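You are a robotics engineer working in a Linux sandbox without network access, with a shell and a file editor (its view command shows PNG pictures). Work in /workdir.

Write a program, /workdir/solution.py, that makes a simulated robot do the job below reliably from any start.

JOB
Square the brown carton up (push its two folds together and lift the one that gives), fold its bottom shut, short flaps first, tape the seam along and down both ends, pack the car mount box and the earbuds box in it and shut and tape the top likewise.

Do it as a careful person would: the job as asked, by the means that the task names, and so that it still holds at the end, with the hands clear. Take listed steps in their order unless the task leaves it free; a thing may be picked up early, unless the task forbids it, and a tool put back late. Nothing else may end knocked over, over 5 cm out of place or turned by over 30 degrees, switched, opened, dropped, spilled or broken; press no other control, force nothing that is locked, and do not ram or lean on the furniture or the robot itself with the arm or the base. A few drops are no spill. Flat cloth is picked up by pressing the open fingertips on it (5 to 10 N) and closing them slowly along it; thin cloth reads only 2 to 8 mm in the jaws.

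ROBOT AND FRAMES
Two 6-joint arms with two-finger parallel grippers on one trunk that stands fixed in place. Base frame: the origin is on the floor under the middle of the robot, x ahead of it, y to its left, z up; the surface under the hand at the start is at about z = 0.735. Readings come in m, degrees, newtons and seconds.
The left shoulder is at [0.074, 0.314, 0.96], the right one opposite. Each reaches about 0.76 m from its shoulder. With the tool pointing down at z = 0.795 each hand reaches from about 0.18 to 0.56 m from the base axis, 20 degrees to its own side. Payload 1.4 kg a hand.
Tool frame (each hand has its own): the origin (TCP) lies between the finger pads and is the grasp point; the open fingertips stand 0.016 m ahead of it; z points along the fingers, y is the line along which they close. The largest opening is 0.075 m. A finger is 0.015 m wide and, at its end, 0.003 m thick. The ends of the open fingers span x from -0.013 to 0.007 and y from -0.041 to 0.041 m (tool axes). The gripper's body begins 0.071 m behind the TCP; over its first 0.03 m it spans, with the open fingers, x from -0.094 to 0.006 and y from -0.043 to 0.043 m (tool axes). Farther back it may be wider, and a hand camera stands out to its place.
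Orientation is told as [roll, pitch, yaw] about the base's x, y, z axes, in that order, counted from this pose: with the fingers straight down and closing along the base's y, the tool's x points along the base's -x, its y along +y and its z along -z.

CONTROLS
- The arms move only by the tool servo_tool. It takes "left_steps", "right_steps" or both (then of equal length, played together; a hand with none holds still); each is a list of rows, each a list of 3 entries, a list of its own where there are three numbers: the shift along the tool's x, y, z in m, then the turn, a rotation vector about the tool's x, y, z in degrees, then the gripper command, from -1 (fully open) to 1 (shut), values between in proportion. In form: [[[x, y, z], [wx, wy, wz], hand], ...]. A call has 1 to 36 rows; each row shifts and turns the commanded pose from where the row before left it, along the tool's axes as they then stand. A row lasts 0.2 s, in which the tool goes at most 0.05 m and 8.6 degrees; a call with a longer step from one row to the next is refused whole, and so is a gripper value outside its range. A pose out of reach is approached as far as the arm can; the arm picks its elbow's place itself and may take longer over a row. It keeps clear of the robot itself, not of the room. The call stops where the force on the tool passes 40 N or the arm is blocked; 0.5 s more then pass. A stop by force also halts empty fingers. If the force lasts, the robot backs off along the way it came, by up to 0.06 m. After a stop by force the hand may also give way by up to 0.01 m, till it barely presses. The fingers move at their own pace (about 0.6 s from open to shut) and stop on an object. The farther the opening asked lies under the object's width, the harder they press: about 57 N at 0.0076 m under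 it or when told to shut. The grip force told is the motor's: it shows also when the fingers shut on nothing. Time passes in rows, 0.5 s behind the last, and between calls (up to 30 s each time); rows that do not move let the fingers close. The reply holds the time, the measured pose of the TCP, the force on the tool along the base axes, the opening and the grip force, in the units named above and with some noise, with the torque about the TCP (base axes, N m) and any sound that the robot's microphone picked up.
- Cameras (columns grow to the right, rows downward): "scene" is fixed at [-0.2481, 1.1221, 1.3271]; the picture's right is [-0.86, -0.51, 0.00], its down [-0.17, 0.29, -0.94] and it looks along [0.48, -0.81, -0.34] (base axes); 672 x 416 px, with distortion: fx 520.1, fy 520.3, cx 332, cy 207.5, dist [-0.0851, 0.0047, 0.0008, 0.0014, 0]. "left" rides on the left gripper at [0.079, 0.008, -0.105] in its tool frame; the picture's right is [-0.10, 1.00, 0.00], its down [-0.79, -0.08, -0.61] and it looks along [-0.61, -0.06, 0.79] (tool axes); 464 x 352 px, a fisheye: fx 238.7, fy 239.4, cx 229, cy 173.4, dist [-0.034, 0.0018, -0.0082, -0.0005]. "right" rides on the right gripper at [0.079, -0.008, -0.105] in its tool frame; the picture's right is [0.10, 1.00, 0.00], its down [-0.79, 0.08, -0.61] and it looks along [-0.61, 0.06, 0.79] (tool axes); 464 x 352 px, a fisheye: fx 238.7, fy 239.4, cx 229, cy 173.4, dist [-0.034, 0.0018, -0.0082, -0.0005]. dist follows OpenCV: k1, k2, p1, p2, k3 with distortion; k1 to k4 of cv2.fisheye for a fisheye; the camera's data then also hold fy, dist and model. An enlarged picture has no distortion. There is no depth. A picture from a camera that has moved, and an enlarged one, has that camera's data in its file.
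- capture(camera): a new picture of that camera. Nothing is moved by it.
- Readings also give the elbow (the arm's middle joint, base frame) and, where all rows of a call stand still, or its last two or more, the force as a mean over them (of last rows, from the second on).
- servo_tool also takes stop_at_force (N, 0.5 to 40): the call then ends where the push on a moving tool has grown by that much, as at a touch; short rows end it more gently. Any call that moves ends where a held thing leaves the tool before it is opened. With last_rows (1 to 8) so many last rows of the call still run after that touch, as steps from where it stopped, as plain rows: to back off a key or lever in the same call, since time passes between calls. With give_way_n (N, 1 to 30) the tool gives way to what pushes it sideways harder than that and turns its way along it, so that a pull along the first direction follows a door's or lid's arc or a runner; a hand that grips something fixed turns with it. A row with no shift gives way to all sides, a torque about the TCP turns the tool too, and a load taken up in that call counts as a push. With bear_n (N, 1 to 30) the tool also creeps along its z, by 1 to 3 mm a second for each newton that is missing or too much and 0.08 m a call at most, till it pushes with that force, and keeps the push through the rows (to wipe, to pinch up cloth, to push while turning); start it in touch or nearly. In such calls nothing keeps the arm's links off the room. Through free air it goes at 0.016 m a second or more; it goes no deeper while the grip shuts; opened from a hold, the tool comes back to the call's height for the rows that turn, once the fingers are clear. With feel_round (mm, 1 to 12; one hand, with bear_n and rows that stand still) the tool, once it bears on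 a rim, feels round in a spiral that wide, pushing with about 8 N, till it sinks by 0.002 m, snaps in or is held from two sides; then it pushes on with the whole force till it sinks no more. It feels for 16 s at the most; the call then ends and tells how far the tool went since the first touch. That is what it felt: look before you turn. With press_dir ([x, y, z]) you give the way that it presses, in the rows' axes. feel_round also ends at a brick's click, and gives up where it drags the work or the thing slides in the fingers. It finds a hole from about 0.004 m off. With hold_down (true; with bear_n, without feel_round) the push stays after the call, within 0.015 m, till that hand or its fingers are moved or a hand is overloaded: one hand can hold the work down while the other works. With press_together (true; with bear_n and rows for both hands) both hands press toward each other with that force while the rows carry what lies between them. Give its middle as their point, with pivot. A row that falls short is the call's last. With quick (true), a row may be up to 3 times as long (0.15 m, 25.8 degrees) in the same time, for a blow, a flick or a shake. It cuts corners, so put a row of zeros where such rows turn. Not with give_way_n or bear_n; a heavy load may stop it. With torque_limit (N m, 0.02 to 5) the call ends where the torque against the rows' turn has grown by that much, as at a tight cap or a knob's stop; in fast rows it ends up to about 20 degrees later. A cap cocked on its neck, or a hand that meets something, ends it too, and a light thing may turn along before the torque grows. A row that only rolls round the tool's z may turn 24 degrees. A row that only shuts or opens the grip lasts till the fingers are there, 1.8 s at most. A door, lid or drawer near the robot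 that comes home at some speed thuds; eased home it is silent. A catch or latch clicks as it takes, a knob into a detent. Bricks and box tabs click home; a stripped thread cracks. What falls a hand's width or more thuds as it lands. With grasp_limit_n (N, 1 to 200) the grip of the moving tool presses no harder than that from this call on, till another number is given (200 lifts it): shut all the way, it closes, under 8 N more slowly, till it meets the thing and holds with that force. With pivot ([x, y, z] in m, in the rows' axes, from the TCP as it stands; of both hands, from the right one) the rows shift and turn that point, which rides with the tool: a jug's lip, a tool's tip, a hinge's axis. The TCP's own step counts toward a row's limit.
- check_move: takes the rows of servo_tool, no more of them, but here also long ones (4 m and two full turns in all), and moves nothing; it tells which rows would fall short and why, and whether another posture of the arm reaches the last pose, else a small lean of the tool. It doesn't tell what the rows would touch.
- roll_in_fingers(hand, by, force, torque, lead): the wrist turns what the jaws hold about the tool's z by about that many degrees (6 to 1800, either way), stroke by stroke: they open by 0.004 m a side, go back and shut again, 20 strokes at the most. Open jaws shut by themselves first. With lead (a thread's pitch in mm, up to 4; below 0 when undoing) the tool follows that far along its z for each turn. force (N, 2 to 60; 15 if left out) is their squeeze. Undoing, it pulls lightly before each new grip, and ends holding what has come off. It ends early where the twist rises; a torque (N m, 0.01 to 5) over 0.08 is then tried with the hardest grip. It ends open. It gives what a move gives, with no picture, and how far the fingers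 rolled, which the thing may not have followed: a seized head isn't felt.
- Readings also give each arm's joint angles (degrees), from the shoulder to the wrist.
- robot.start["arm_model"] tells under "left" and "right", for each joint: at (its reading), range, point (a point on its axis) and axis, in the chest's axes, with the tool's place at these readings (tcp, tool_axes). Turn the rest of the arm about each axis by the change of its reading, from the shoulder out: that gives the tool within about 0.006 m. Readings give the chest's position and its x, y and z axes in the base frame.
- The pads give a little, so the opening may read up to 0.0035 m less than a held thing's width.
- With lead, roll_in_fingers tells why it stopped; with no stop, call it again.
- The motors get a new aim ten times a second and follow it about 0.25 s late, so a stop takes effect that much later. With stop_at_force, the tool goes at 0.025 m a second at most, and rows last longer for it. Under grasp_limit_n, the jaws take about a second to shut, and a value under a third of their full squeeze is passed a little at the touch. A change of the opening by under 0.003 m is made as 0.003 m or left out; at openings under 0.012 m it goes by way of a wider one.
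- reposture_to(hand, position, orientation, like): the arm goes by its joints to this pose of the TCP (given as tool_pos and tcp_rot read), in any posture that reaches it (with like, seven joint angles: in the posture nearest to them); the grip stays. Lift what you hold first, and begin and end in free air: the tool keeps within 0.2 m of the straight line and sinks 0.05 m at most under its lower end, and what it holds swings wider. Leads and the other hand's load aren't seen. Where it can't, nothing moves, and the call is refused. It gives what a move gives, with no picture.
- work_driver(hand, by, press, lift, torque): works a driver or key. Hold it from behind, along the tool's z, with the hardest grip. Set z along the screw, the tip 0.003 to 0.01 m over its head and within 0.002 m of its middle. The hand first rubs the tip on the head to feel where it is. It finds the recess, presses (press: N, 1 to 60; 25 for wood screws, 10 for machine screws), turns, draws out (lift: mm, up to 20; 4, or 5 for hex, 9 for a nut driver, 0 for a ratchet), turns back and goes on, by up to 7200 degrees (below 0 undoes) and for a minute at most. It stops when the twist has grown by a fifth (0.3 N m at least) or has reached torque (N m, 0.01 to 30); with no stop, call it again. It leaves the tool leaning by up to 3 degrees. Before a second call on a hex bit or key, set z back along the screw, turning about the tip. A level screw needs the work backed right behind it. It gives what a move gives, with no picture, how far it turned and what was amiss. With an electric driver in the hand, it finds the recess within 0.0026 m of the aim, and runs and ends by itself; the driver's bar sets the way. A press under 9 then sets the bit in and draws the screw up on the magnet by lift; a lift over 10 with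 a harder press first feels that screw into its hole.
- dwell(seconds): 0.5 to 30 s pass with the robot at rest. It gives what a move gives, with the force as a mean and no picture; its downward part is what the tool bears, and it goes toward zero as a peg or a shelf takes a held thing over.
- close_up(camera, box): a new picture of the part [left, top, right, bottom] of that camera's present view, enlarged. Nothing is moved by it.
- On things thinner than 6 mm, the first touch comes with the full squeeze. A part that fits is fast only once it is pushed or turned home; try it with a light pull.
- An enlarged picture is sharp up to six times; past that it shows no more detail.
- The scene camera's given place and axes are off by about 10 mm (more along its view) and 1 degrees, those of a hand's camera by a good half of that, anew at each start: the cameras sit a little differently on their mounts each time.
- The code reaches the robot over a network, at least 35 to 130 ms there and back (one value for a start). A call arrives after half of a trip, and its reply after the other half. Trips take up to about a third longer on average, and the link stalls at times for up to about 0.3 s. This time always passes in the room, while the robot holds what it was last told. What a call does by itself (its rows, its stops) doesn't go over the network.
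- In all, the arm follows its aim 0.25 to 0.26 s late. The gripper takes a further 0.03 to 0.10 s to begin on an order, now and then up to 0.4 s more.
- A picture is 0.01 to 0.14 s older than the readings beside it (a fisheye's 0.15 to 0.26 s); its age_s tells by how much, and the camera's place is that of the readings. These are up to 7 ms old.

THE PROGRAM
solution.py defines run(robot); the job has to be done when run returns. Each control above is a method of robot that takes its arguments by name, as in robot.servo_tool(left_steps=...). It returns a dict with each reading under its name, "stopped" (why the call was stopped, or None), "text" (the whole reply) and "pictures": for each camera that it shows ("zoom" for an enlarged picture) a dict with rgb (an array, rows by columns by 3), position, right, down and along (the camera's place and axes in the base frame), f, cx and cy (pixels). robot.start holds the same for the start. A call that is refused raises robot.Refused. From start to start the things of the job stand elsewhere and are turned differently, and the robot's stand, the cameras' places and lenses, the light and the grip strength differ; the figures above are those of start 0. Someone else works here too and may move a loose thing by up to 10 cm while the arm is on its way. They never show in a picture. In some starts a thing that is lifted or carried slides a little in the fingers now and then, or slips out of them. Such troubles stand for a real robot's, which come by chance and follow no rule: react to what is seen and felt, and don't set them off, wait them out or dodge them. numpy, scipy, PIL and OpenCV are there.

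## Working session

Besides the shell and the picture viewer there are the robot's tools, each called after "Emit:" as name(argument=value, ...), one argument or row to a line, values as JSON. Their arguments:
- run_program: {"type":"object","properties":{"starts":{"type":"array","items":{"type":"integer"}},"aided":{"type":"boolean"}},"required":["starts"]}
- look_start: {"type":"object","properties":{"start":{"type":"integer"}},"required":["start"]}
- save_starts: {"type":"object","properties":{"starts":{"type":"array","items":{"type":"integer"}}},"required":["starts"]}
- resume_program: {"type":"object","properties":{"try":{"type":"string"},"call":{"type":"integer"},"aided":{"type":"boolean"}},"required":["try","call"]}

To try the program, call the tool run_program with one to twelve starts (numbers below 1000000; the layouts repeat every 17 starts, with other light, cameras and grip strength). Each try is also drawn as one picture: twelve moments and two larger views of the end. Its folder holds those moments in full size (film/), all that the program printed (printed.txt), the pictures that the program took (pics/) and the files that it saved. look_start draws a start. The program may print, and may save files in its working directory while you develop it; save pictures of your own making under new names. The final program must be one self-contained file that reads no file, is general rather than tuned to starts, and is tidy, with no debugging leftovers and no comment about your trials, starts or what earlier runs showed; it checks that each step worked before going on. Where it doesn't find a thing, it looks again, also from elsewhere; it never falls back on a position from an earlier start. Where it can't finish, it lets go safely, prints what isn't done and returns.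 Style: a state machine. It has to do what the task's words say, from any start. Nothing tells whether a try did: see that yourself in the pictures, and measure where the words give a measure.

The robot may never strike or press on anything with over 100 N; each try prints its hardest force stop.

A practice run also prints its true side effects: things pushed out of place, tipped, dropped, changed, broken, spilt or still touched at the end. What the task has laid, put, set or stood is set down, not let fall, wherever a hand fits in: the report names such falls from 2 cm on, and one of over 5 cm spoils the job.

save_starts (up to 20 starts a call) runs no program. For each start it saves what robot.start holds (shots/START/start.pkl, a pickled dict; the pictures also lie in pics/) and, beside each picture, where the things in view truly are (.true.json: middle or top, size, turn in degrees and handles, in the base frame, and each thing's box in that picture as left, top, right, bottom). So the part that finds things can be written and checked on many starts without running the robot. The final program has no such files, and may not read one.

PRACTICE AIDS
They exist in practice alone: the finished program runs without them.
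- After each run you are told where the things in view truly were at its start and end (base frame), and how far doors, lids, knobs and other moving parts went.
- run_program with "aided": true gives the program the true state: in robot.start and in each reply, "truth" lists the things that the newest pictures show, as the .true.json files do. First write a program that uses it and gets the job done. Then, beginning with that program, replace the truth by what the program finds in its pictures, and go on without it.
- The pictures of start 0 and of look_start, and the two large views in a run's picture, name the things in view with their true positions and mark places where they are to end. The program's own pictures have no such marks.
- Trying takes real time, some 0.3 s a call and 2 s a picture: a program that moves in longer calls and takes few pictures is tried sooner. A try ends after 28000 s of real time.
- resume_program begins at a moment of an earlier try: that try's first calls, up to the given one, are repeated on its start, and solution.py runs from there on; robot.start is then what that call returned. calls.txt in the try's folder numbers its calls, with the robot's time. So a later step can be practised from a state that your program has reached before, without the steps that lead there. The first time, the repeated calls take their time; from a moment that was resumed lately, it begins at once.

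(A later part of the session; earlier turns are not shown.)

```bash
cd /workdir; for f in src/x_lib.py src/e4.py src/e13.py src/e14.py src/e15.py; do echo "#### $f"; cat $f; done
```

```text
#### src/x_lib.py
import numpy as np, cv2, time
from scipy.spatial.transform import Rotation as Rot
np.set_printoptions(precision=4, suppress=True, linewidth=200)
R0 = np.diag([-1.0, 1.0, -1.0])
def A(*a): return np.array(a, float)
def rpy(r, p, y): return Rot.from_euler('xyz', [r, p, y], degrees=True).as_matrix() @ R0
def to_rpy(R): return Rot.from_matrix(R @ R0).as_euler('xyz', degrees=True)
def rv(v): return Rot.from_rotvec(np.radians(v)).as_matrix()
def to_rv(R): return np.degrees(Rot.from_matrix(R).as_rotvec())
def Rz(a): return rv([0,0,a])
def Ry(a): return rv([0,a,0])
def Rx(a): return rv([a,0,0])
def unit(v): return np.asarray(v,float)/np.linalg.norm(v)
class Bot:
    def __init__(s, robot):
        s.r = robot; s.last = robot.start; s.truth = {}
        s.grip = {h: (-1.0 if robot.start[h+'_opening']>0.07 else 1.0) for h in ('left','right')}
        s.cmd = {h: s.pose(h) for h in ('left','right')}
        for L in globals().get('RESUME', []):
            if all(np.allclose(L[h]['tool_pos'], s.pose(h)[0], atol=.002) for h in s.cmd):
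                for h in s.cmd: s.cmd[h] = (np.array(L[h]['cmd']), rpy(*L[h]['rot'])); s.grip[h] = L[h]['g']
        s.note(robot.start)
    def note(s, rep):
        if 'left_tool_pos' in rep: s.last = rep
        if rep is not s.r.start:
            for k in rep:
                if 'sound' in k or 'heard' in k: print('SOUND', k, rep[k])
        for t in rep.get('truth', []) or []: s.truth[t['name'].replace('brown carton ','')] = t
        return rep
    def pose(s, h): return np.array(s.last[h+'_tool_pos']), rpy(*s.last[h+'_tcp_rot'])
    def show(s, tag='', hands=('left','right')):
        for h in hands:
            L=s.last
            print(f"{tag} t={L['time_s']} {h[0]} p={L[h+'_tool_pos']} r={L[h+'_tcp_rot']} F={L[h+'_wrist_force']} o={L[h+'_opening']} d={np.round((s.pose(h)[0]-s.cmd[h][0])*1000,1)} q={[round(x) for x in L[h+'_joint angles']]}", L['stopped'] or '')
    def rows(s, h, path, n):
        p, R = s.cmd[h]; out = []
        for (p1, R1, g) in path:
            out.append([(R.T @ (p1 - p)).tolist(), to_rv(R.T @ R1).tolist(), float(g)])
            p, R = p1, R1
        return out
    def play(s, paths, **kw):
        n = max(len(v) for v in paths.values())
        paths = {h: list(v) + [v[-1]]*(n-len(v)) for h, v in paths.items()}
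        for i in range(0, n, 36):
            args = {h+'_steps': s.rows(h, v[i:i+36], 0) for h, v in paths.items()}
            rep = s.note(s.r.servo_tool(**args, **kw))
            for h, v in paths.items():
                e = v[i:i+36][-1]; s.cmd[h] = e[:2]; s.grip[h] = e[2]
            if type(s.r).__name__ != 'Mock':
                open('log.txt','a').write(repr(dict(t=rep['time_s'],text=rep['text'][:0],**{h:dict(cmd=s.cmd[h][0].tolist(),rot=to_rpy(s.cmd[h][1]).tolist(),g=s.grip[h],**{k:rep[h+'_'+k] for k in ('tool_pos','tcp_rot','wrist_force','torque','opening','joint angles')}) for h in s.cmd}))+'\n')
            if rep['stopped']:
                print('STOPPED', rep['stopped'])
                for h in paths: s.cmd[h] = s.pose(h)
                break
        return rep
    def line(s, h, p=None, R=None, g=None, v=0.03, w=7.0, n=None, start=None):
        p0, Ra = start or s.cmd[h]
        p = p0 if p is None else np.array(p, float); R = Ra if R is None else R
        g = s.grip[h] if g is None else g
        d = to_rv(Ra.T @ R)
        n = n or max(1, int(np.ceil(max(np.linalg.norm(p-p0)/v, np.linalg.norm(d)/w))))
        return [(p0 + (p-p0)*k/n, Ra @ rv(d*k/n), g) for k in range(1, n+1)]
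    def go(s, h, p=None, R=None, g=None, v=0.03, w=7.0, n=None, **kw):
        return s.play({h: s.line(h, p, R, g, v, w, n)}, **kw)
    def go2(s, L, Rr, v=0.03, w=7.0, **kw):
        n = max(len(s.line('left', *L, v=v, w=w)), len(s.line('right', *Rr, v=v, w=w)))
        return s.play({'left': s.line('left', *L, n=n), 'right': s.line('right', *Rr, n=n)}, **kw)
    def cap(s, c): return s.note(s.r.capture(camera=c))['pictures'][c]
    def zoom(s, c, box): return s.note(s.r.close_up(camera=c, box=[int(b) for b in box]))['pictures']['zoom']
def project(cam, P):
    P = np.atleast_2d(P) - cam['position']
    x, y, z = P @ cam['right'], P @ cam['down'], P @ cam['along']
    d = cam.get('dist'); fy = cam.get('fy', cam['f'])
    if d is None: a, b = x/z, y/z
    elif cam['model'] == 'fisheye':
        r = np.hypot(x, y) + 1e-12; t = np.arctan2(r, z); t2 = t*t
        k = t*(1+t2*(d[0]+t2*(d[1]+t2*(d[2]+t2*d[3]))))/r; a, b = x*k, y*k
    else:
        x, y = x/z, y/z; r2 = x*x+y*y; k = 1+r2*(d[0]+r2*(d[1]+r2*d[4]))
        a = x*k+2*d[2]*x*y+d[3]*(r2+2*x*x); b = y*k+d[2]*(r2+2*y*y)+2*d[3]*x*y
    return np.stack([cam['cx']+cam['f']*a, cam['cy']+fy*b], -1)
QLO = A(-148,-88,2,-88,2,-118); QHI = A(173,118,175,88,178,118)
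def ik(h, p, R):
    """joint angles (deg) and margin to the limits (deg; negative: out of reach)"""
    sg = 1.0 if h == 'right' else -1.0
    W = p + R @ A(-0.044, 0, -0.1663) - A(0.06, -0.3*sg, 0.96)
    az = np.arctan2(W[1], W[0]); Rl = Rz(-np.degrees(az)) @ R
    z = Rl[:, 2]
    pit = np.arctan2(-z[0], -z[2]); rol = np.arcsin(np.clip(z[1], -1, 1))
    M = (Ry(np.degrees(pit)) @ Rx(np.degrees(rol))).T @ Rl @ R0
    yw = np.degrees(np.arctan2(M[1, 0], M[0, 0]))
    r = np.hypot(W[0], W[1]) - 0.02 + 0.074*np.sin(pit); hz = W[2] + 0.074*np.cos(pit)
    l1, l2, off = 0.264, np.hypot(0.245, 0.06), np.degrees(np.arctan2(0.06, 0.245))
    c = (r*r + hz*hz - l1*l1 - l2*l2) / (2*l1*l2)
    e = np.arccos(np.clip(c, -1, 1))
    q2 = np.degrees(np.arctan2(r, hz) - np.arctan2(l2*np.sin(e), l1 + l2*np.cos(e)))
    q3 = np.degrees(e) + off
    q = A(sg*np.degrees(az), q2, q3, np.degrees(pit) + 180 - q2 - q3, 90 - sg*np.degrees(rol), -sg*yw)
    m = min((q - QLO).min(), (QHI - q).min(), np.degrees(e) - 12 if c < 1 else -12 - 100*(c - 1))
    return q, m
def st(b, tag='', cam='scene'):
    if cam: b.cap(cam)
    T = b.truth; c = T.get('brown carton')
    ab = lambda n: ''.join(w[0] for w in n.split()[:2]) if not n.startswith('back') else 'k'+n.split()[1][0]
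    print(tag, 'carton', c['centre'], c['yaw'], c['tilt'], ' '.join(f"{ab(n)}={t['now']:.0f}" for n, t in sorted(T.items()) if 'now' in t))
def chk(h, p, R):
    q, m = ik(h, np.array(p, float), R)
    if m < 1: print('!! reach', h, np.round(p, 3), to_rpy(R), np.round(q), round(m, 1))
_line = Bot.line
def line2(s, h, *a, **k):
    L = _line(s, h, *a, **k); chk(h, *L[-1][:2]); return L
Bot.line = line2
def frame(z, x=None, y=None):
    z = unit(z)
    if x is not None:
        x = unit(np.array(x, float) - z*np.dot(x, z)); y = np.cross(z, x)
    else:
        y = unit(np.array(y, float) - z*np.dot(y, z)); x = np.cross(y, z)
    return np.stack([x, y, z], 1)
def tip(p, R): return np.array(p, float) - 0.016*R[:, 2], R
def fk(h, q):
    sg = 1.0 if h == 'right' else -1.0
    B = Rz(sg*q[0]); p = A(0.06, -0.3*sg, 0.96) + B @ A(0.02, 0, 0)
    M = B @ Ry(q[1]); p = p + M @ A(0, 0, 0.264)
    M = M @ Ry(q[2]-90); p = p + M @ A(0.245, 0, 0.06)
    M = M @ Ry(q[3]-90); p = p + M @ A(0, 0, -0.074)
    M = M @ Rx(-sg*(q[4]-90)) @ Rz(-sg*q[5]) @ R0
    return p + M @ A(0.044, 0, 0.1663), M
def jline(b, h, p, R, g=None, n=None, v=0.04, w=7.5):
    chk(h, p, R)
    q0, q1 = ik(h, *b.cmd[h])[0], ik(h, np.array(p), R)[0]; g = b.grip[h] if g is None else g
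    P = [fk(h, q0 + (q1-q0)*k/20) for k in range(21)]
    m = max(max(np.linalg.norm(a[0]-c[0])/v, np.linalg.norm(to_rv(a[1].T @ c[1]))/w) for a, c in zip(P, P[1:]))*20
    n = n or max(1, int(np.ceil(m)))
    return [(*fk(h, q0 + (q1-q0)*k/n), g) for k in range(1, n)] + [(np.array(p, float), R, g)]
def jgo(b, **t):
    n = max(len(jline(b, h, *a)) for h, a in t.items())
    return b.play({h: jline(b, h, *(list(a)+[None])[:3], n=n) for h, a in t.items()})
def via(b, v=0.03, w=7.0, **t):
    """t: hand -> list of (p,R,g) waypoints; equal counts"""
    out = {h: [] for h in t}; cur = {h: b.cmd[h] for h in t}
    for k in range(len(next(iter(t.values())))):
        n = max(len(_line(b, h, *t[h][k], v=v, w=w, start=cur[h])) for h in t)
        for h in t: out[h] += b.line(h, *t[h][k], n=n, start=cur[h]); cur[h] = t[h][k][:2]
    return b.play(out)
def box_pose(b):
    """centre, axes (x left->right, y toward top, z front->back), wall angle, from the newest truth"""
    if type(b.r).__name__ == 'Mock':
        p, R = b.r.body('carton'); a = b.r.d.joint('right wall').qpos[0]
        return p + R @ A(0.075*np.cos(a), 0, 0.075*np.sin(a)), R, np.degrees(a)
    T = {t['name'].replace('brown carton ', ''): t for t in b.last['truth']}
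    a = next((T[k]['now'] if k != 'back wall' else 180-T[k]['now'] for k in ('right wall','left wall','back wall') if k in T), 90)
    d = 0.0765*A(np.cos(np.radians(a)), 0, np.sin(np.radians(a)))
    mid = {'front': -d, 'back': d, 'left': A(-.112,0,0), 'right': A(.112,0,0)}
    M, P = [mid['front']], [T['brown carton']['centre']]
    for w, c in mid.items():
        if w+' wall' in T: M.append(c); P.append(T[w+' wall']['centre'])
        for e, sg in (('top', 1), ('bottom', -1)):
            if f'{w} {e} flap' in T: M.append(c + A(0, sg*(.051 if w in ('front','back') else .047), 0)); P.append(T[f'{w} {e} flap']['pivot'])
    M, P = np.array(M), np.array(P)
    R = Rot.align_vectors(P-P.mean(0), M-M.mean(0))[0].as_matrix()
    return P.mean(0) - R @ M.mean(0), R, a
def st(b, tag='', cam='scene'):
    if cam: b.cap(cam)
    c, R, a = box_pose(b); T = {t['name'].replace('brown carton ', ''): t for t in b.last['truth']}
    ab = lambda n: ''.join(w[0] for w in n.split()[:2]) if not n.startswith('back') else 'k'+n.split()[1][0]
    print(tag, 't=%.0f' % b.last['time_s'], 'c', c.round(3), 'x', R[:,0].round(2), 'top', R[:,1].round(2), 'wall %.0f' % a, ' '.join(f"{ab(n)}={t['now']:.0f}" for n, t in sorted(T.items()) if 'flap' in n and abs(t['now']) > .9))
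    return c, R, a
def clamp_pose(c, th, sg, gap, ga=30):
    cc = Ry(th+212) @ A(0,0,1)*sg; R = frame(A(0,-sg,0), y=cc) @ Ry(-ga)
    return tip(c + A(0, sg*gap, 0), R)
def gun_pose(b):
    t = b.truth['red tape gun']; return np.array(t['handles'][0]), t
def look_pose(target, R, d=0.2, off=15):
    """TCP pose from which the hand camera has target at distance d, off degrees from tool z toward the fingers"""
    o = np.radians(off); return np.array(target) - R @ A(0.079 - d*np.sin(o), 0, -0.105 + d*np.cos(o)), R
def zoom_at(b, cam, P, half=60):
    c = b.cap(cam); u, v = project(c, P)[0]; H, W = c['rgb'].shape[:2]
    u = np.clip(u, half, W-half); v = np.clip(v, half, H-half)
    return b.zoom(cam, [u-half, v-half, u+half, v+half])
ROLLER = A(.2235,-.034,0)
def gun_frame(t, psi, tilt=0):
    t = unit(t); d = A(0,0,-1); ca, sa = np.cos(np.radians(psi)), np.sin(np.radians(psi))
    X = d*ca - t*sa; Y = -t*ca - d*sa
    return rv(t*tilt) @ np.stack([X, Y, np.cross(X, Y)], 1)
def gun_tcp(P, G, gx=.03, T=np.diag([-1.,1,-1])): return np.array(P) + G @ (A(gx,0,0) - ROLLER), G @ T
BODY=np.array([(x,y,z) for x in(-.094,.006) for y in(-.043,.043) for z in(-.071,-.09)]+[(-.044+.031*np.cos(a),.031*np.sin(a),z) for a in np.arange(8)*np.pi/4 for z in(-.1,-.2)]+[(.087+x,y,-.116+z) for x in(-.016,.016) for y in(-.022,.022) for z in(-.016,.016)]+[(-.088,y,-.06) for y in (-.068,.068)])
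def margin(h,p,R):
    q,mm=ik(h,p,R);B=p+BODY@R.T
    return min(mm,np.hypot(np.maximum(B[:,0]-.15,0),np.maximum(B[:,2]-.87,0)).min()*1000-10,(B[:,2].min()-.745)*1000)
def flap_pinch(c,th,phi,be,sg,yaw=0,w=0,r=.048):
    M=Rz(yaw)@Ry(th); s=np.radians(phi); f=M@A(-np.cos(s),0,-np.sin(s)); m=M@A(-np.sin(s),0,np.cos(s)); b=np.radians(be)
    return c+M@A(-.051,w,.0765)+f*r, frame(-f*np.cos(b)+M[:,1]*np.sin(b),y=m*sg)
def tipped(x,y,th): return A(x,y,.741+.127*np.sin(np.radians(th))+.078*np.cos(np.radians(th)))
STIFF=A(80,80,80,11,11,11)
def bear(h,p,R,F,at=A(0,0,.016),more=()):
    """command under which the tool stands at (p,R) while it pushes with F at the point at (tool axes)"""
    q=ik(h,p,R)[0]; tau=np.zeros(6)
    for f,pt in ((F,at),*more):
        for i in range(6):
            p1,R1=fk(h,q+np.eye(6)[i]*.1); p0,R0_=fk(h,q); tau[i]+=(p1+R1@pt-p0-R0_@pt)@f/np.radians(.1)
    return fk(h,q+np.degrees(tau/STIFF))
#### src/e4.py
def square(b):
    RL=rpy(-35,0,0); RR=rpy(22,0,0)
    x=0.435; yl,yr=0.102,-0.272
    via(b,left=[(*tip(A(x,yl+.025,.83),RL),1),(*tip(A(x,yl+.025,.76),RL),1)],right=[(*tip(A(x,yr-.025,.83),RR),1),(*tip(A(x,yr-.025,.76),RR),1)])
    via(b,v=.01,left=[(*tip(A(x,yl+.025,.735),RL),1),(*tip(A(x,yl-.015,.735),RL),1),(*tip(A(x,yl-.025,.735),RL),1)],right=[(*tip(A(x,yr-.025,.735),RR),1),(*tip(A(x,yr+.02,.737),RR),1),(*tip(A(x,yr+.05,.78),RR),1)])
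    for k in range(1,9):
        b.go2((*tip(A(x,yl-.025-.006*k,.735),RL),1),(*tip(A(x,yr+.05+.015*k,.78+.008*k),RR),1),v=.008)
        d=np.linalg.norm(b.pose('left')[0]-b.pose('right')[0]); b.show('k%d d=%.3f'%(k,d),['right'])
        if d<0.35: break
    c,R,a=st(b,'popped')
    B=c+R@A(.112-.0765*np.cos(np.radians(a)),0,-.0765*np.sin(np.radians(a)))
    for top in (90,100,115):
        def P(a): t=np.radians(a); return A(x,B[1]-.13*np.cos(t)-.002,.743+.13*np.sin(t))
        RR=rpy(30,-5,0)
        via(b,v=.015,left=[(*tip(A(x,B[1]+.222,.736),rpy(-35-max(0,top-95),0,0)),1)]*2,right=[(*tip(P(top-15),RR),1),(*tip(P(top),RR),1)]); st(b,'push')
        b.go('right',*tip(P(top)+A(0,-.05,0),RR)); c,R,a=st(b,'rel')
        if a>87: break
def flip(b,th0,th1,z1,zc=.90):
    c,R,a=box_pose(b); S=(('left',1),('right',-1))
    g=lambda th:30+max(0,15-th)*1.0
    jgo(b,**{h:(*clamp_pose(c+A(0,0,.05),th0,sg,.18,g(th0)),-1) for h,sg in S})
    via(b,**{h:[(*clamp_pose(c,th0,sg,.14,g(th0)),-1)] for h,sg in S})
    via(b,v=.008,**{h:[(*clamp_pose(c,th0,sg,.088,g(th0)),-1)] for h,sg in S}); b.show('clamp'); st(b,'clamp')
    W={h:[] for h,_ in S}
    for k in np.linspace(0,1,7)[1:]:
        th=th0+(th1-th0)*k; cc=A(.43,0,0)*k+c*(1-k); cc[2]=.741+.127*abs(np.sin(np.radians(th)))+.079*abs(np.cos(np.radians(th)))+.015
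        for h,sg in S: W[h].append((*clamp_pose(cc,th,sg,.088,g(th)),-1))
    via(b,v=.02,w=5,**W); st(b,'turned')
    cc[2]=z1-.012
    via(b,v=.008,**{h:[(*clamp_pose(cc,th,sg,.088,g(th)),-1),(*clamp_pose(cc,th,sg,.14,g(th)),-1)] for h,sg in S}); st(b,'set')
def run(robot):
    b = Bot(robot)
    square(b)
    via(b,left=[(*tip(A(.42,.19,.85),rpy(-35,0,0)),1)],right=[(*tip(A(.42,-.2,.88),rpy(30,0,0)),1)]); st(b)
    flip(b,0,90,.868)
    c,R,a=box_pose(b); S=(('left',1),('right',-1)); u=-R[:,0]; u[2]=0; u=unit(u); up=A(0,0,1)
    def P(sg,a,r=.055):
        t=np.radians(a); ga=np.radians(55-max(0,a-30)*.3)
        Rr=frame(-sg*u*np.sin(ga)-up*np.cos(ga),x=sg*u)
        return (*tip(c+sg*u*(.112-r*np.sin(t)+.004*np.cos(t))+up*(.047+r*np.cos(t)+.004*np.sin(t)),Rr),1)
    jgo(b,**{h:(P(sg,-20)[0]+sg*u*.03,*P(sg,-20)[1:]) for h,sg in S})
    for top in (45,90,130):
        via(b,v=.015,**{h:[P(sg,a) for a in np.arange(-15,top+1,15)]+[P(sg,top)] for h,sg in S}); b.show(); st(b,'push%d'%top)
        via(b,**{h:[P(sg,a) for a in np.arange(top,-20,-30)]+[P(sg,-20)] for h,sg in S}); st(b,'rel')
    robot.dwell(seconds=4); st(b,'later')
#### src/e13.py
S=(('left',1),('right',-1)); UP=A(0,0,1)
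def shortP(c,R,sg,ang,r=.05,roll=30,pit=-28):
    u=unit(-R[:,0]*[1,1,0]); n=u*sg
    t=np.radians(ang); H=c+sg*u*.112+UP*.047
    return (*tip(H+n*(-r*np.sin(t)+.004*np.cos(t))+UP*(r*np.cos(t)+.004*np.sin(t)),rv(np.cross(u,UP)*-sg*roll)@rpy(0,pit,0)),1)
def overbend(b,hold):
    c,R,a=box_pose(b); f=c-R@A(.0765*np.cos(np.radians(a)),0,.0765*np.sin(np.radians(a)))
    P=lambda t,d:(*tip(f+R@A(.03+.153*np.cos(np.radians(t)),0,.153*np.sin(np.radians(t))+d),rpy(15,-12,0)),1)
    jgo(b,right=(A(.36,-.22,.99),rpy(0,-30,0),1),left=(A(.35,.40,.98),rpy(0,-10,0),-1))
    via(b,right=[P(a,.04)]); via(b,v=.012,right=[P(a,-.01),P(100,-.012),P(115,-.012),P(135,-.018)]); b.show('',['right']); st(b,'bent')
    b.r.dwell(seconds=hold)
    via(b,v=.008,right=[P(115,0),P(100,.004),P(90,.02),P(90,.06)]); st(b,'rel'); b.r.dwell(seconds=3); st(b,'later')
def flip(b):
    c,R,a=box_pose(b); yaw=np.degrees(np.arctan2(R[1,1],R[0,1]))
    p,Rr=flap_pinch(c,0,-22,30,-1,yaw)
    jgo(b,right=(p-Rr[:,2]*.06+A(0,0,.05),Rr,-1))
    via(b,right=[(p-Rr[:,2]*.06+A(0,0,-.02),Rr,-1)])
    via(b,v=.015,right=[(p+A(0,0,-.012),Rr,-1),(p,Rr,-1)])
    b.go('right',g=1,n=5); st(b,'shut')
    def W(th,foot,ph,dz,g):
        t=np.radians(th); return (*flap_pinch(tipped(foot-.127*np.cos(t)+.0765*np.sin(t),c[1] if th<46 else -.03,th)+UP*dz,th,ph,40,-1,yaw),g)
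    via(b,v=.015,w=4,right=[W(20,.52,-18,0,1),W(45,.43,-15,.01,1),W(50,.35,-15,.012,1)]); st(b,'hang')
    via(b,v=.015,w=4,right=[W(50,.35,-15,-.012,1),W(72,.35,-5,-.01,1)]); st(b,'72')
    b.go('right',g=.45,n=3); st(b,'loose')
    via(b,v=.01,w=4,right=[W(82,.35,5,0,.45),W(92,.35,12,0,.45)]); st(b,'90')
    p,Rr=b.cmd['right']; b.go('right',p-Rr[:,2]*.08+UP*.01); st(b,'clear')
def run(robot):
    b = Bot(robot); st(b,'s0'); overbend(b,20); flip(b)
    c,R,a=box_pose(b)
    P=lambda sg,ang,r=.05: shortP(c,R,sg,ang,r,roll=35-max(0,ang)*.2,pit=-22)
    jgo(b,right=(A(.42,-.2,1.08),rpy(30,-45,0),1),left=(A(.42,.25,1.05),rpy(-30,-40,0),1))
    jgo(b,**{h:(P(sg,-20)[0]+A(0,sg*.02,0),*P(sg,-20)[1:]) for h,sg in S})
    for top in (45,90,125):
        via(b,v=.015,**{h:[P(sg,x) for x in np.arange(-15,top+1,15)]+[P(sg,top)] for h,sg in S}); b.show(); st(b,'push%d'%top)
        if b.truth['left bottom flap']['now']<15: return
        via(b,**{h:[P(sg,x) for x in np.arange(top,-20,-30)]+[P(sg,-20)] for h,sg in S}); c,R,a=st(b,'rel')
    robot.dwell(seconds=4); st(b,'later')
#### src/e14.py
S=(('left',1),('right',-1)); UP=A(0,0,1); T2=np.diag([1.,-1,-1])
def lean(u,sg,be,pit=0):
    w=np.cross(u,UP); return rv(u*-pit)@frame(-sg*u*np.sin(np.radians(be))-UP*np.cos(np.radians(be)),x=sg*u)
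def shortP(c,u,sg,ang,r=.045,d=.004,be=25):
    t=np.radians(ang); n=u*sg
    return (*tip(c+n*.112+UP*.047+n*(-r*np.sin(t)+d*np.cos(t))+UP*(r*np.cos(t)+d*np.sin(t)),lean(u,sg,be,8)),1)
def longP(c,u,sg,ang,y,r=.05,d=.006,be=45):
    t=np.radians(ang); n=np.cross(u,UP)*-sg
    return (*tip(c+n*.0765+UP*.051+u*sg*y+n*(-r*np.sin(t)+d*np.cos(t))+UP*(r*np.cos(t)+d*np.sin(t)),lean(u,sg,be,max(5,20-ang*.2) if sg<0 else 0)),1)
def up(P,dz): return (P[0]+UP*dz,*P[1:])
def run(robot):
    b = Bot(robot); c,R,a=st(b,'s0'); u=unit(-R[:,0]*[1,1,0])
    jgo(b,**{h:up(shortP(c,u,sg,10,be=40),.02) for h,sg in S})
    via(b,v=.015,**{h:[shortP(c,u,sg,x,r=r,d=d,be=be) for x,r,d,be in ((45,.045,.004,35),(70,.05,-.005,30),(100,.055,-.012,22),(135,.06,-.025,14),(165,.06,-.035,8))] for h,sg in S}); b.show(); st(b,'push')
    robot.dwell(seconds=10)
    via(b,**{h:[shortP(c,u,sg,150,r=.055,d=0,be=12)] for h,sg in S})
    via(b,**{h:[shortP(c,u,sg,x,d=d,be=be) for x,d,be in ((100,.01,25),(70,.03,30),(50,.08,40))] for h,sg in S}); c,R,a=st(b,'rel'); u=unit(-R[:,0]*[1,1,0])
    if min(t['now'] for t in b.last['truth'] if t['name'] in ('brown carton left bottom flap','brown carton right bottom flap'))<84: return
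    via(b,**{h:[up(longP(c,u,sg,0,.16,d=-.05),.02),longP(c,u,sg,0,.16,d=.04),longP(c,u,sg,0,.01,d=.035)] for h,sg in S}); b.show(); st(b,'beside')
    via(b,v=.012,**{h:[longP(c,u,sg,x,y,d=d) for x,y,d in ((20,.01,.006),(45,.025,0),(70,.045,-.006),(90,.05,-.02))] for h,sg in S}); b.show(); st(b,'long')
    if min(t['now'] for t in b.last['truth'] if t['name'] in ('brown carton front bottom flap','brown carton back bottom flap'))<60: return
    robot.dwell(seconds=10)
    via(b,**{h:[longP(c,u,sg,x,y,d=d) for x,y,d in ((70,.05,.01),(60,.08,.07))] for h,sg in S}); c,R,a=st(b,'rel'); u=unit(-R[:,0]*[1,1,0])
    P=lambda dz:(*tip(c+u*.05+UP*(.053+dz),lean(u,1,40)),-.2)
    jgo(b,right=(A(.36,-.35,1.0),rpy(0,-15,10),-1))
    via(b,v=.015,left=[P(.06),P(-.025)]); b.show('',['left']); st(b,'held')
    c,t=A(.39,-.47,.77),dict(yaw=10)
    Rg=Rz(t['yaw']); p=c+Rg@A(.03,0,0); R=rpy(0,0,t['yaw'])
    via(b,right=[(p+A(0,0,.09),R,-1)])
    via(b,v=.015,right=[(p+A(0,0,-.006),R,-1)])
    b.go('right',g=1,n=5)
    p2=A(.385,-.505,.77); R=rpy(0,-2,62)
    via(b,v=.02,right=[(p+A(0,0,.05),rpy(0,0,t['yaw']),1),(p2+A(0,0,.05),R,1),(p2+A(0,0,0),R,1)])
    b.go('right',g=-1,n=4); b.go('right',p2+A(0,0,.09)); b.cap('right')
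    c,t=gun_pose(b) if type(robot).__name__!='Mock' else (robot.body('gun')[0],dict(yaw=62))
    Rg=Rz(t['yaw']); p=c+Rg@A(.03,0,0); R=rpy(0,0,t['yaw']-180)
    jgo(b,right=(p+A(0,0,.09),R,-1))
    via(b,v=.015,right=[(p+A(0,0,-.006),R,-1)])
    b.go('right',g=1,n=5)
    via(b,v=.02,right=[(p+A(0,0,.24),Ry(-20)@R,1)])
    c,R,a=box_pose(b)
    jgo(b,right=(*gun_tcp(c+A(0,-.18,.05),gun_frame(A(0,1,0),10,0),T=T2),1)); b.show('gun',['right']); st(b,'ready'); print(b.truth.get('red tape gun'))
#### src/e15.py
S=(('left',1),('right',-1)); UP=A(0,0,1); T2=np.diag([1.,-1,-1])
def lean(u,sg,be,pit=0):
    w=np.cross(u,UP); return rv(u*-pit)@frame(-sg*u*np.sin(np.radians(be))-UP*np.cos(np.radians(be)),x=sg*u)
def longP(c,u,sg,ang,y,r=.055,d=.005,be=45,M=0):
    t=np.radians(ang); n=np.cross(u,UP)*-sg; m=n*np.cos(t)+UP*np.sin(t)
    p,R=tip(c+n*.0765+UP*.051+u*sg*y+r*(-n*np.sin(t)+UP*np.cos(t))+d*m,lean(u,sg,be,max(5,20-ang*.2) if sg<0 else 0))
    return (*bear('left' if sg>0 else 'right',p,R,-m*M/r),1)
def flaps(b): return {t['name'].replace('brown carton ',''):t['now'] for t in b.last['truth'] if 'now' in t}
def run(robot):
    b = Bot(robot); c,R,a=st(b,'s0'); u=unit(-R[:,0]*[1,1,0])
    def ang(h,sg):
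        p,R=b.pose(h); d=p+R[:,2]*.016-c-UP*.051; n=np.cross(u,UP)*-sg; return np.degrees(np.arctan2(.0765-d@n,d[2]))+4
    for k in range(9):
        x={h:min(90,max(15,ang(h,sg)+15)) for h,sg in S}
        via(b,v=.015,**{h:[longP(c,u,sg,x[h],.045*max(0,x[h]-30)/60,r=.06,M=.62+.03*k)] for h,sg in S}); st(b,'long%d %d'%(x['left'],x['right']),None)
        if min(flaps(b).get(n+" bottom flap",90) for n in ("front","back"))>84: break
    b.show()
    f=flaps(b)
    if min(f.get('front bottom flap',90),f.get('back bottom flap',90))<60: return
    robot.dwell(seconds=10)
    via(b,**{h:[longP(c,u,sg,x,y,d=d) for x,y,d in ((70,.05,.01),(60,.08,.07))] for h,sg in S}); c,R,a=st(b,'rel'); u=unit(-R[:,0]*[1,1,0])
    P=lambda dz,F:(*bear('left',*tip(c+u*.05+UP*(.053+dz),lean(u,1,40)),-UP*F),0.)
    jgo(b,right=(A(.36,-.35,1.0),rpy(0,-15,10),-1))
    via(b,v=.015,left=[P(.07,0),P(.03,4),P(0,15)]); b.show('',['left']); st(b,'held')
    c,t=A(.39,-.47,.77),dict(yaw=10)
    Rg=Rz(t['yaw']); p=c+Rg@A(.03,0,0); R=rpy(0,0,t['yaw'])
    via(b,right=[(p+A(0,0,.09),R,-1)])
    via(b,v=.015,right=[(p+A(0,0,-.006),R,-1)])
    b.go('right',g=1,n=5)
    p2=A(.385,-.505,.77); R=rpy(0,-2,62)
    via(b,v=.02,right=[(p+A(0,0,.05),rpy(0,0,t['yaw']),1),(p2+A(0,0,.05),R,1),(p2+A(0,0,0),R,1)])
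    b.go('right',g=-1,n=4); b.go('right',p2+A(0,0,.09)); b.cap('right')
    c,t=gun_pose(b) if type(robot).__name__!='Mock' else (robot.body('gun')[0],dict(yaw=62))
    Rg=Rz(t['yaw']); p=c+Rg@A(.03,0,0); R=rpy(0,0,t['yaw']-180)
    jgo(b,right=(p+A(0,0,.09),R,-1))
    via(b,v=.015,right=[(p+A(0,0,-.006),R,-1)])
    b.go('right',g=1,n=5)
    via(b,v=.02,right=[(p+A(0,0,.24),Ry(-20)@R,1)])
    c,R,a=box_pose(b)
    jgo(b,right=(*gun_tcp(c+A(0,-.18,.05),gun_frame(A(0,1,0),10,0),T=T2),1)); b.show('gun',['right']); st(b,'ready'); print(b.truth.get('red tape gun'))
```

```bash
cd /workdir; for f in src/tape1.py src/e25.py src/e26.py src/search.py; do echo "#### $f"; cat $f; done; ls runs runs/043*; cat shots/0/pics/*scene*.true.json | head -c 5000
```

```text
#### src/tape1.py
ROLL=vec(.1935,.034,0)
def lean(u,sg,be,pit=0):
    return turn(u*-pit)@frame(-sg*u*sin(be)-UP*cos(be),x=sg*u)
def gunR(u,psi):
    nose=-UP*cos(psi)-u*sin(psi); return frame(cross(u,UP),x=nose)
def true_roller(b):
    if 'red tape gun' not in b.fresh: cap(b)
    t=b.fresh.get('red tape gun')
    if not t: return None
    h=np.array(t['handles'][0]); d=np.array(t['centre'])-h; psi=atan2(-d[1],-d[2])-10.9
    return h+gunR(Y,psi)@vec(.2235,.034,0)+vec(d[0]*2.3,0,0)
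class Stroke:
    def __init__(s,b): s.b=b; s.I=np.zeros(3); s.update()
    def update(s):
        s.c,R,a=st(s.b,'carton'); s.u=unit(level(-R[:,0])); s.e=s.c-s.u*.114+UP*.053; s.B=np.stack([s.u,UP,cross(s.u,UP)],1)
    def at(s): return (s.b.right.pose(ROLL)[0]-s.e)@s.B
    def step(s,x,z,psi,Fs=0,Fz=0,speed=.04,tag=''):
        b=s.b; m=s.at(); free=vec(x is not None,z is not None,1)
        t=vec(m[0] if x is None else x,m[1] if z is None else z,0); s.I*=free
        b.move({b.right:Goal(s.e+s.B@(t+s.I),gunR(s.u,psi),SHUT,s.u*Fs+UP*Fz,ROLL)},speed)
        m=s.at(); s.I=np.clip(s.I+.6*(t-m)*free,-.03,.03)
        r=true_roller(b); c=true_carton(b); Rm=b.right.pose()[1]
        print(tag,b.time,'aim',(t*1000).round()[:2],psi,'F',Fs,Fz,'got',(m*1000).round(),'rot err',(rotvec(Rm@gunR(s.u,psi).T)@s.B).round(),'true',None if r is None else ((r-s.e)@s.B*1000).round(),'I',(s.I*1000).round(),'F',b.right.force@s.B.round(),'carton',((c[0]-s.c)@s.B*1000).round())
        return m
#### src/e25.py
ROLL=vec(.1935,.034,0)
def lean(u,sg,be,pit=0):
    return turn(u*-pit)@frame(-sg*u*sin(be)-UP*cos(be),x=sg*u)
def gunR(u,psi):
    nose=-UP*cos(psi)-u*sin(psi); return frame(cross(u,UP),x=nose)
def true_roller(b):
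    if 'red tape gun' not in b.fresh: cap(b)
    t=b.fresh.get('red tape gun')
    if not t: return None
    h=np.array(t['handles'][0]); d=np.array(t['centre'])-h; psi=atan2(-d[1],-d[2])-10.9
    return h+gunR(Y,psi)@vec(.2235,.034,0)+vec(d[0]*2.3,0,0)
class Stroke:
    def __init__(s,b): s.b=b; s.I=np.zeros(3); s.update()
    def update(s):
        s.c,R,a=st(s.b,'carton'); s.u=unit(level(-R[:,0])); s.e=s.c-s.u*.114+UP*.053; s.B=np.stack([s.u,UP,cross(s.u,UP)],1)
    def at(s): return (s.b.right.pose(ROLL)[0]-s.e)@s.B
    def step(s,x,z,psi,Fs=0,Fz=0,speed=.04,tag=''):
        b=s.b; m=s.at(); free=vec(x is not None,z is not None,1)
        t=vec(m[0] if x is None else x,m[1] if z is None else z,0); s.I*=free
        b.move({b.right:Goal(s.e+s.B@(t+s.I),gunR(s.u,psi),SHUT,s.u*Fs+UP*Fz,ROLL)},speed)
        m=s.at(); s.I=np.clip(s.I+.6*(t-m)*free,-.03,.03)
        r=true_roller(b); c=true_carton(b); Rm=b.right.pose()[1]
        print(tag,b.time,'aim',(t*1000).round()[:2],psi,'F',Fs,Fz,'got',(m*1000).round(),'rot err',(rotvec(Rm@gunR(s.u,psi).T)@s.B).round(),'true',None if r is None else ((r-s.e)@s.B*1000).round(),'I',(s.I*1000).round(),'F',b.right.force@s.B.round(),'carton',((c[0]-s.c)@s.B*1000).round())
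        return m
def run(robot):
    b=Body(robot); restore(b); L,Rt=b.arms; Rt.weight,Rt.weight_at=4.1,vec(.09,-.01,0)
    b.move({L:Goal(L.pose()[0]+vec(0,.06,.09),L.pose()[1])}); b.anchor(L); b.anchor(Rt)
    P=lambda y,z:Goal(vec(.44,y,z),lean(Y,1,40,10),OPEN)
    b.move({L:[P(.06,1.0),P(.04,.85),P(-.045,.85),P(0,.86),P(0,1.0)]})
    T=Stroke(b); c,u=T.c,T.u
    H=lambda dz,F:Goal(c+u*.05+UP*(.053+dz),lean(u,1,38,15),0.,-UP*F)
    b.move({L:H(.03,0),Rt:Goal(T.e-u*.04-UP*.045,gunR(u,-45),SHUT,ZERO,ROLL)}); show(b,'hover')
    b.move({L:[H(0,3),H(0,15)]},.05); show(b,'held',L); T.update()
    T.step(-.022,-.045,-45); m=T.step(-.012,-.045,-45,4,tag='wall')
    for z in (-.025,-.009): m=T.step(None,z,-45,4,2)
    s0=m[0]
    for k in range(6):
        m=T.step(s0+.002,.0+.005*k,-42+3*k,2.5,2,tag='corner'); T.I[0]=0
        if m[0]>s0+.008: break
    T.step(s0+.02,m[1],-20,2,0)
    T.step(s0+.025,None,-10,3,-4,tag='top')
    for x in (.04,.06): T.step(x,None,0,3,-6)
    b.move({L:H(0,0)},.05); b.move({L:H(.06,0)})
    b.move({L:Goal(vec(.45,.45,1.05),rpy(0,-40,0),OPEN)},by_joints=True)
    for x,psi in ((.12,20),(.18,45),(.21,58)): m=T.step(x,None,psi,3,-5,speed=.06)
    z=m[1]
    for k in range(6):
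        m=T.step(.222+.006*k,z-.002,62,2,-3,tag='far'); T.I[1]=0
        if m[1]<z-.007: break
    for k in range(1,6):
        m=T.step(None,z-.012-.011*k,66,-1,-3,tag='down')
    zoom_at(b,'scene',T.c+UP*.03+u*.1,45)
#### src/e26.py
ROLL=vec(.1935,.034,0)
def lean(u,sg,be,pit=0):
    return turn(u*-pit)@frame(-sg*u*sin(be)-UP*cos(be),x=sg*u)
def gunR(u,psi):
    nose=-UP*cos(psi)-u*sin(psi); return frame(cross(u,UP),x=nose)
def true_roller(b):
    if 'red tape gun' not in b.fresh: cap(b)
    t=b.fresh.get('red tape gun')
    if not t: return None
    h=np.array(t['handles'][0]); d=np.array(t['centre'])-h; psi=atan2(-d[1],-d[2])-10.9
    return h+gunR(Y,psi)@vec(.2235,.034,0)+vec(d[0]*2.3,0,0)
class Stroke:
    def __init__(s,b): s.b=b; s.I=np.zeros(3); s.update()
    def update(s):
        s.c,R,a=st(s.b,'carton'); s.u=unit(level(-R[:,0])); s.e=s.c-s.u*.114+UP*.053; s.B=np.stack([s.u,UP,cross(s.u,UP)],1)
    def at(s): return (s.b.right.pose(ROLL)[0]-s.e)@s.B
    def step(s,x,z,psi,Fs=0,Fz=0,speed=.04,tag=''):
        b=s.b; m=s.at(); free=vec(x is not None,z is not None,1)
        t=vec(m[0] if x is None else x,m[1] if z is None else z,0); s.I*=free
        b.move({b.right:Goal(s.e+s.B@(t+s.I),gunR(s.u,psi),SHUT,s.u*Fs+UP*Fz,ROLL)},speed)
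        m=s.at(); s.I=np.clip(s.I+.6*(t-m)*free,-.03,.03)
        r=true_roller(b); c=true_carton(b); Rm=b.right.pose()[1]
        print(tag,b.time,'aim',(t*1000).round()[:2],psi,'F',Fs,Fz,'got',(m*1000).round(),'rot err',(rotvec(Rm@gunR(s.u,psi).T)@s.B).round(),'true',None if r is None else ((r-s.e)@s.B*1000).round(),'I',(s.I*1000).round(),'F',b.right.force@s.B.round(),'carton',((c[0]-s.c)@s.B*1000).round())
        return m
def run(robot):
    b=Body(robot); restore(b); L,Rt=b.arms
    T=Stroke(b); c,u=T.c,T.u; T.I=vec(0,.016,.005)
    b.move({L:Goal(vec(.55,.20,1.0),rpy(-10,-45,-70),OPEN)},by_joints=True)
    look=lambda: zoom_at(b,'left',T.c+UP*.03+u*.11,60)
    look()
    for s,z in ((.232,-.045),(.226,-.03),(.220,-.015),(.214,-.03),(.208,-.045)): m=T.step(s,z,66,-1,0,tag='in')
    look()
    T.step(.27,-.03,60,0,0,tag='off'); look()
#### src/search.py
exec(open('src/x_lib.py').read())
import itertools
def ikv(h,P,R):
    sg=1.0 if h=='right' else -1.0
    W=P+R@A(-0.044,0,-0.1663)-A(0.06,-0.3*sg,0.96)
    az=np.arctan2(W[...,1],W[...,0]);c,s=np.cos(az),np.sin(az)
    def loc(v): return np.stack([c*v[...,0]+s*v[...,1],-s*v[...,0]+c*v[...,1],v[...,2]+0*c],-1)
    z=loc(R[...,2]);x=loc(R[...,0]);y=loc(R[...,1])
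    pit=np.arctan2(-z[...,0],-z[...,2]);rol=np.arcsin(np.clip(z[...,1],-1,1))
    f=np.stack([np.cos(pit),0*pit,-np.sin(pit)],-1)
    yw=np.arctan2(-(y*f).sum(-1),-(x*f).sum(-1))
    r=np.hypot(W[...,0],W[...,1])-0.02+0.074*np.sin(pit);hz=W[...,2]+0.074*np.cos(pit)
    l1,l2,off=0.264,np.hypot(0.245,0.06),np.degrees(np.arctan2(0.06,0.245))
    cc=(r*r+hz*hz-l1*l1-l2*l2)/(2*l1*l2);e=np.arccos(np.clip(cc,-1,1))
    q2=np.degrees(np.arctan2(r,hz)-np.arctan2(l2*np.sin(e),l1+l2*np.cos(e)));q3=np.degrees(e)+off
    q=np.stack([sg*np.degrees(az),q2,q3,np.degrees(pit)+180-q2-q3,90-sg*np.degrees(rol),-sg*np.degrees(yw)],-1)
    m=np.minimum(np.minimum((q-QLO).min(-1),(QHI-q).min(-1)),np.where(cc<1,np.degrees(e)-15,-15-100*(cc-1)))
    return q,m,W+A(0.06,-0.3*sg,0.96)
if __name__=='__main__':
  print(ikv('right',A(0.4226, -0.263, 0.8202),rpy(7.3, -11.3, -87.8))[0])
  L=0.222
  path=[(-L/2-.012,-.055,-5),(-L/2-.012,0,0),(-L/2,.012,15),(0,.012,45),(L/2,.012,80),(L/2+.012,0,100),(L/2+.012,-.055,100),(L/2+.012,-.055,80)]
  res=[]
  CX,CY=np.meshgrid(np.arange(0.40,0.56,0.03),np.arange(-0.35,0.12,0.04));C=np.stack([CX.ravel(),CY.ravel(),0*CX.ravel()],-1)
  for h,gr in itertools.product(('left','right'),('G1','G2')):
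    best=[]
    for be in (range(-30,56,10) if gr=='G1' else range(-50,41,10)):
      cb,sb=np.cos(np.radians(be)),np.sin(np.radians(be))
      z=A(sb,0,-cb);y=A(0,1,0) if gr=='G1' else A(0,-1,0);T=np.stack([np.cross(y,z),y,z],1)
      for psi in range(0,360,10):
        t=Rz(psi)@A(1,0,0);d=A(0,0,-1);mm=np.full(len(C),99.);
        for top in (0.917,0.846):
          for s,dz,a in path:
            ca,sa=np.cos(np.radians(a)),np.sin(np.radians(a));X=d*ca-t*sa;Y=-t*ca-d*sa;G=np.stack([X,Y,np.cross(X,Y)],1)
            P=C+t*s+A(0,0,top+dz)-G@A(0.2235-0.02,-0.034,0)
            q,m,W=ikv(h,P,G@T)
            for pt,rad in ((W,0.045),(P-G@A(0.085,0,0),0.02),(P+G@T@A(0.079,0,-0.105),0.025),(P+G@T@A(-0.044,0,-0.09),0.05)):
                cl=np.minimum(pt[:,2]-0.741,np.hypot(np.maximum(pt[:,0]-0.15,0),np.maximum(pt[:,2]-0.87,0)))-rad
                m=np.minimum(m,cl*1000)
            mm=np.minimum(mm,m)
        i=mm.argmax();best.append((round(mm[i],1),be,psi,C[i,:2].round(2).tolist()))
    best.sort(reverse=True);print(h,gr,best[:7])
runs:
002_start13
003_start0
004_start15
004_start16
005_start0
006_start0
007_start0
008_start0
009_start0
010_start0
011_start0
012_start0
013_start0
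014_start0
015_start0
016_start0
017_start0
018_start0
019_start0
020_start0
021_start0
022_start0
023_start0
024_start0
025_start0
026_start0
027_start0
028_start0
029_start0
030_start0
031_start0
032_start0
033_start0
034_start0
035_start0
036_start1
036_start2
036_start3
036_start4
037_start0
038_start0
039_start0
040_start0
041_start0
042_start0
043_start0

runs/043_start0:
calls.txt
film
film.png
pics
printed.txt
solution.py
state.txt
{"time_s": 0.0, "things": [{"name": "brown carton", "centre": [0.435, -0.01, 0.743], "size": [0.22, 0.101, 0.004], "yaw": -90.0, "tilt": 0, "foot_top_z": [0.741, 0.744], "box": [291, 240, 353, 263]}, {"name": "car mount box", "centre": [0.335, 0.272, 0.765], "size": [0.055, 0.105, 0.048], "yaw": -138.0, "tilt": 0, "foot_top_z": [0.741, 0.789], "box": [287, 267, 317, 309]}, {"name": "brown carton inside", "top": [0.39, -0.01, 0.819], "size": [0.208, 0.138], "yaw": -90.0}, {"name": "earbuds box", "centre": [0.555, 0.281, 0.757], "size": [0.054, 0.075, 0.032], "yaw": 176.0, "tilt": 0, "foot_top_z": [0.741, 0.773], "box": [211, 256, 245, 284]}, {"name": "red tape gun", "centre": [0.479, -0.436, 0.77], "size": [0.307, 0.125, 0.058], "yaw": 10.0, "tilt": 0, "foot_top_z": [0.741, 0.799], "handles": [[0.39, -0.47, 0.77]], "box": [344, 177, 425, 203]}, {"name": "brown carton right bottom flap", "centre": [0.35, -0.196, 0.745], "handles": [[0.32, -0.172, 0.745]], "moves": "turns", "axis": [0.0, 1.0, -0.03], "pivot": [0.388, -0.195, 0.745], "now": -0.0, "shut_open": [90.0, 0.0]}, {"name": "brown carton back bottom flap", "centre": [0.346, -0.16, 0.752], "handles": [[0.316, -0.196, 0.752]], "moves": "turns", "axis": [0.0, -1.0, 0.0], "pivot": [0.384, -0.16, 0.752], "now": 0.0, "shut_open": [90.0, 0.0], "box": [352, 221, 384, 245]}, {"name": "short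 pink lead", "centre": [0.519, 0.688, 0.737], "corners": [[0.472, 0.705, 0.737], [0.477, 0.666, 0.737], [0.584, 0.669, 0.739], [0.58, 0.709, 0.739]], "top_z": 0.739, "box": [66, 348, 121, 382]}, {"name": "brown carton back wall", "centre": [0.435, -0.16, 0.752], "moves": "turns", "axis": [-1.0, 0.0, 0.0], "pivot": [0.435, -0.27, 0.75], "now": 178.0, "shut_open": [90.0, 0.0], "box": [321, 211, 378, 240]}, {"name": "short blue lead", "centre": [0.519, 0.773, 0.737], "corners": [[0.472, 0.79, 0.737], [0.477, 0.751, 0.737], [0.584, 0.754, 0.739], [0.58, 0.794, 0.739]], "top_z": 0.739, "box": [24, 371, 82, 408]}, {"name": "narrow pink plug", "centre": [0.602, 0.669, 0.739], "size": [0.012, 0.008, 0.038], "yaw": -90.0, "tilt": 90, "foot_top_z": [0.735, 0.743], "box": [71, 342, 85, 351]}, {"name": "brown carton back top flap", "centre": [0.524, -0.16, 0.752], "handles": [[0.553, -0.16, 0.752]], "moves": "turns", "axis": [0.0, 1.0, 0.0], "pivot": [0.485, -0.16, 0.752], "now": 0.0, "shut_open": [90.0, 0.0], "box": [300, 208, 355, 233]}, {"name": "wide pink plug", "centre": [0.601, 0.709, 0.739], "size": [0.016, 0.008, 0.045], "yaw": -90.0, "tilt": 90, "foot_top_z": [0.735, 0.743], "box": [51, 350, 69, 362]}, {"name": "short white lead", "centre": [0.519, 0.858, 0.737], "corners": [[0.472, 0.874, 0.737], [0.472, 0.838, 0.737], [0.584, 0.839, 0.739], [0.58, 0.879, 0.739]], "top_z": 0.739, "box": [0, 396, 38, 421]}, {"name": "narrow blue plug", "centre": [0.602, 0.754, 0.739], "size": [0.012, 0.008, 0.038], "yaw": -90.0, "tilt": 90, "foot_top_z": [0.735, 0.743], "box": [31, 363, 45, 374]}, {"name": "wide blue plug", "centre": [0.601, 0.794, 0.739], "size": [0.016, 0.008, 0.045], "yaw": -90.0, "tilt": 90, "foot_top_z": [0.735, 0.743], "box": [9, 373, 27, 386]}]}
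```

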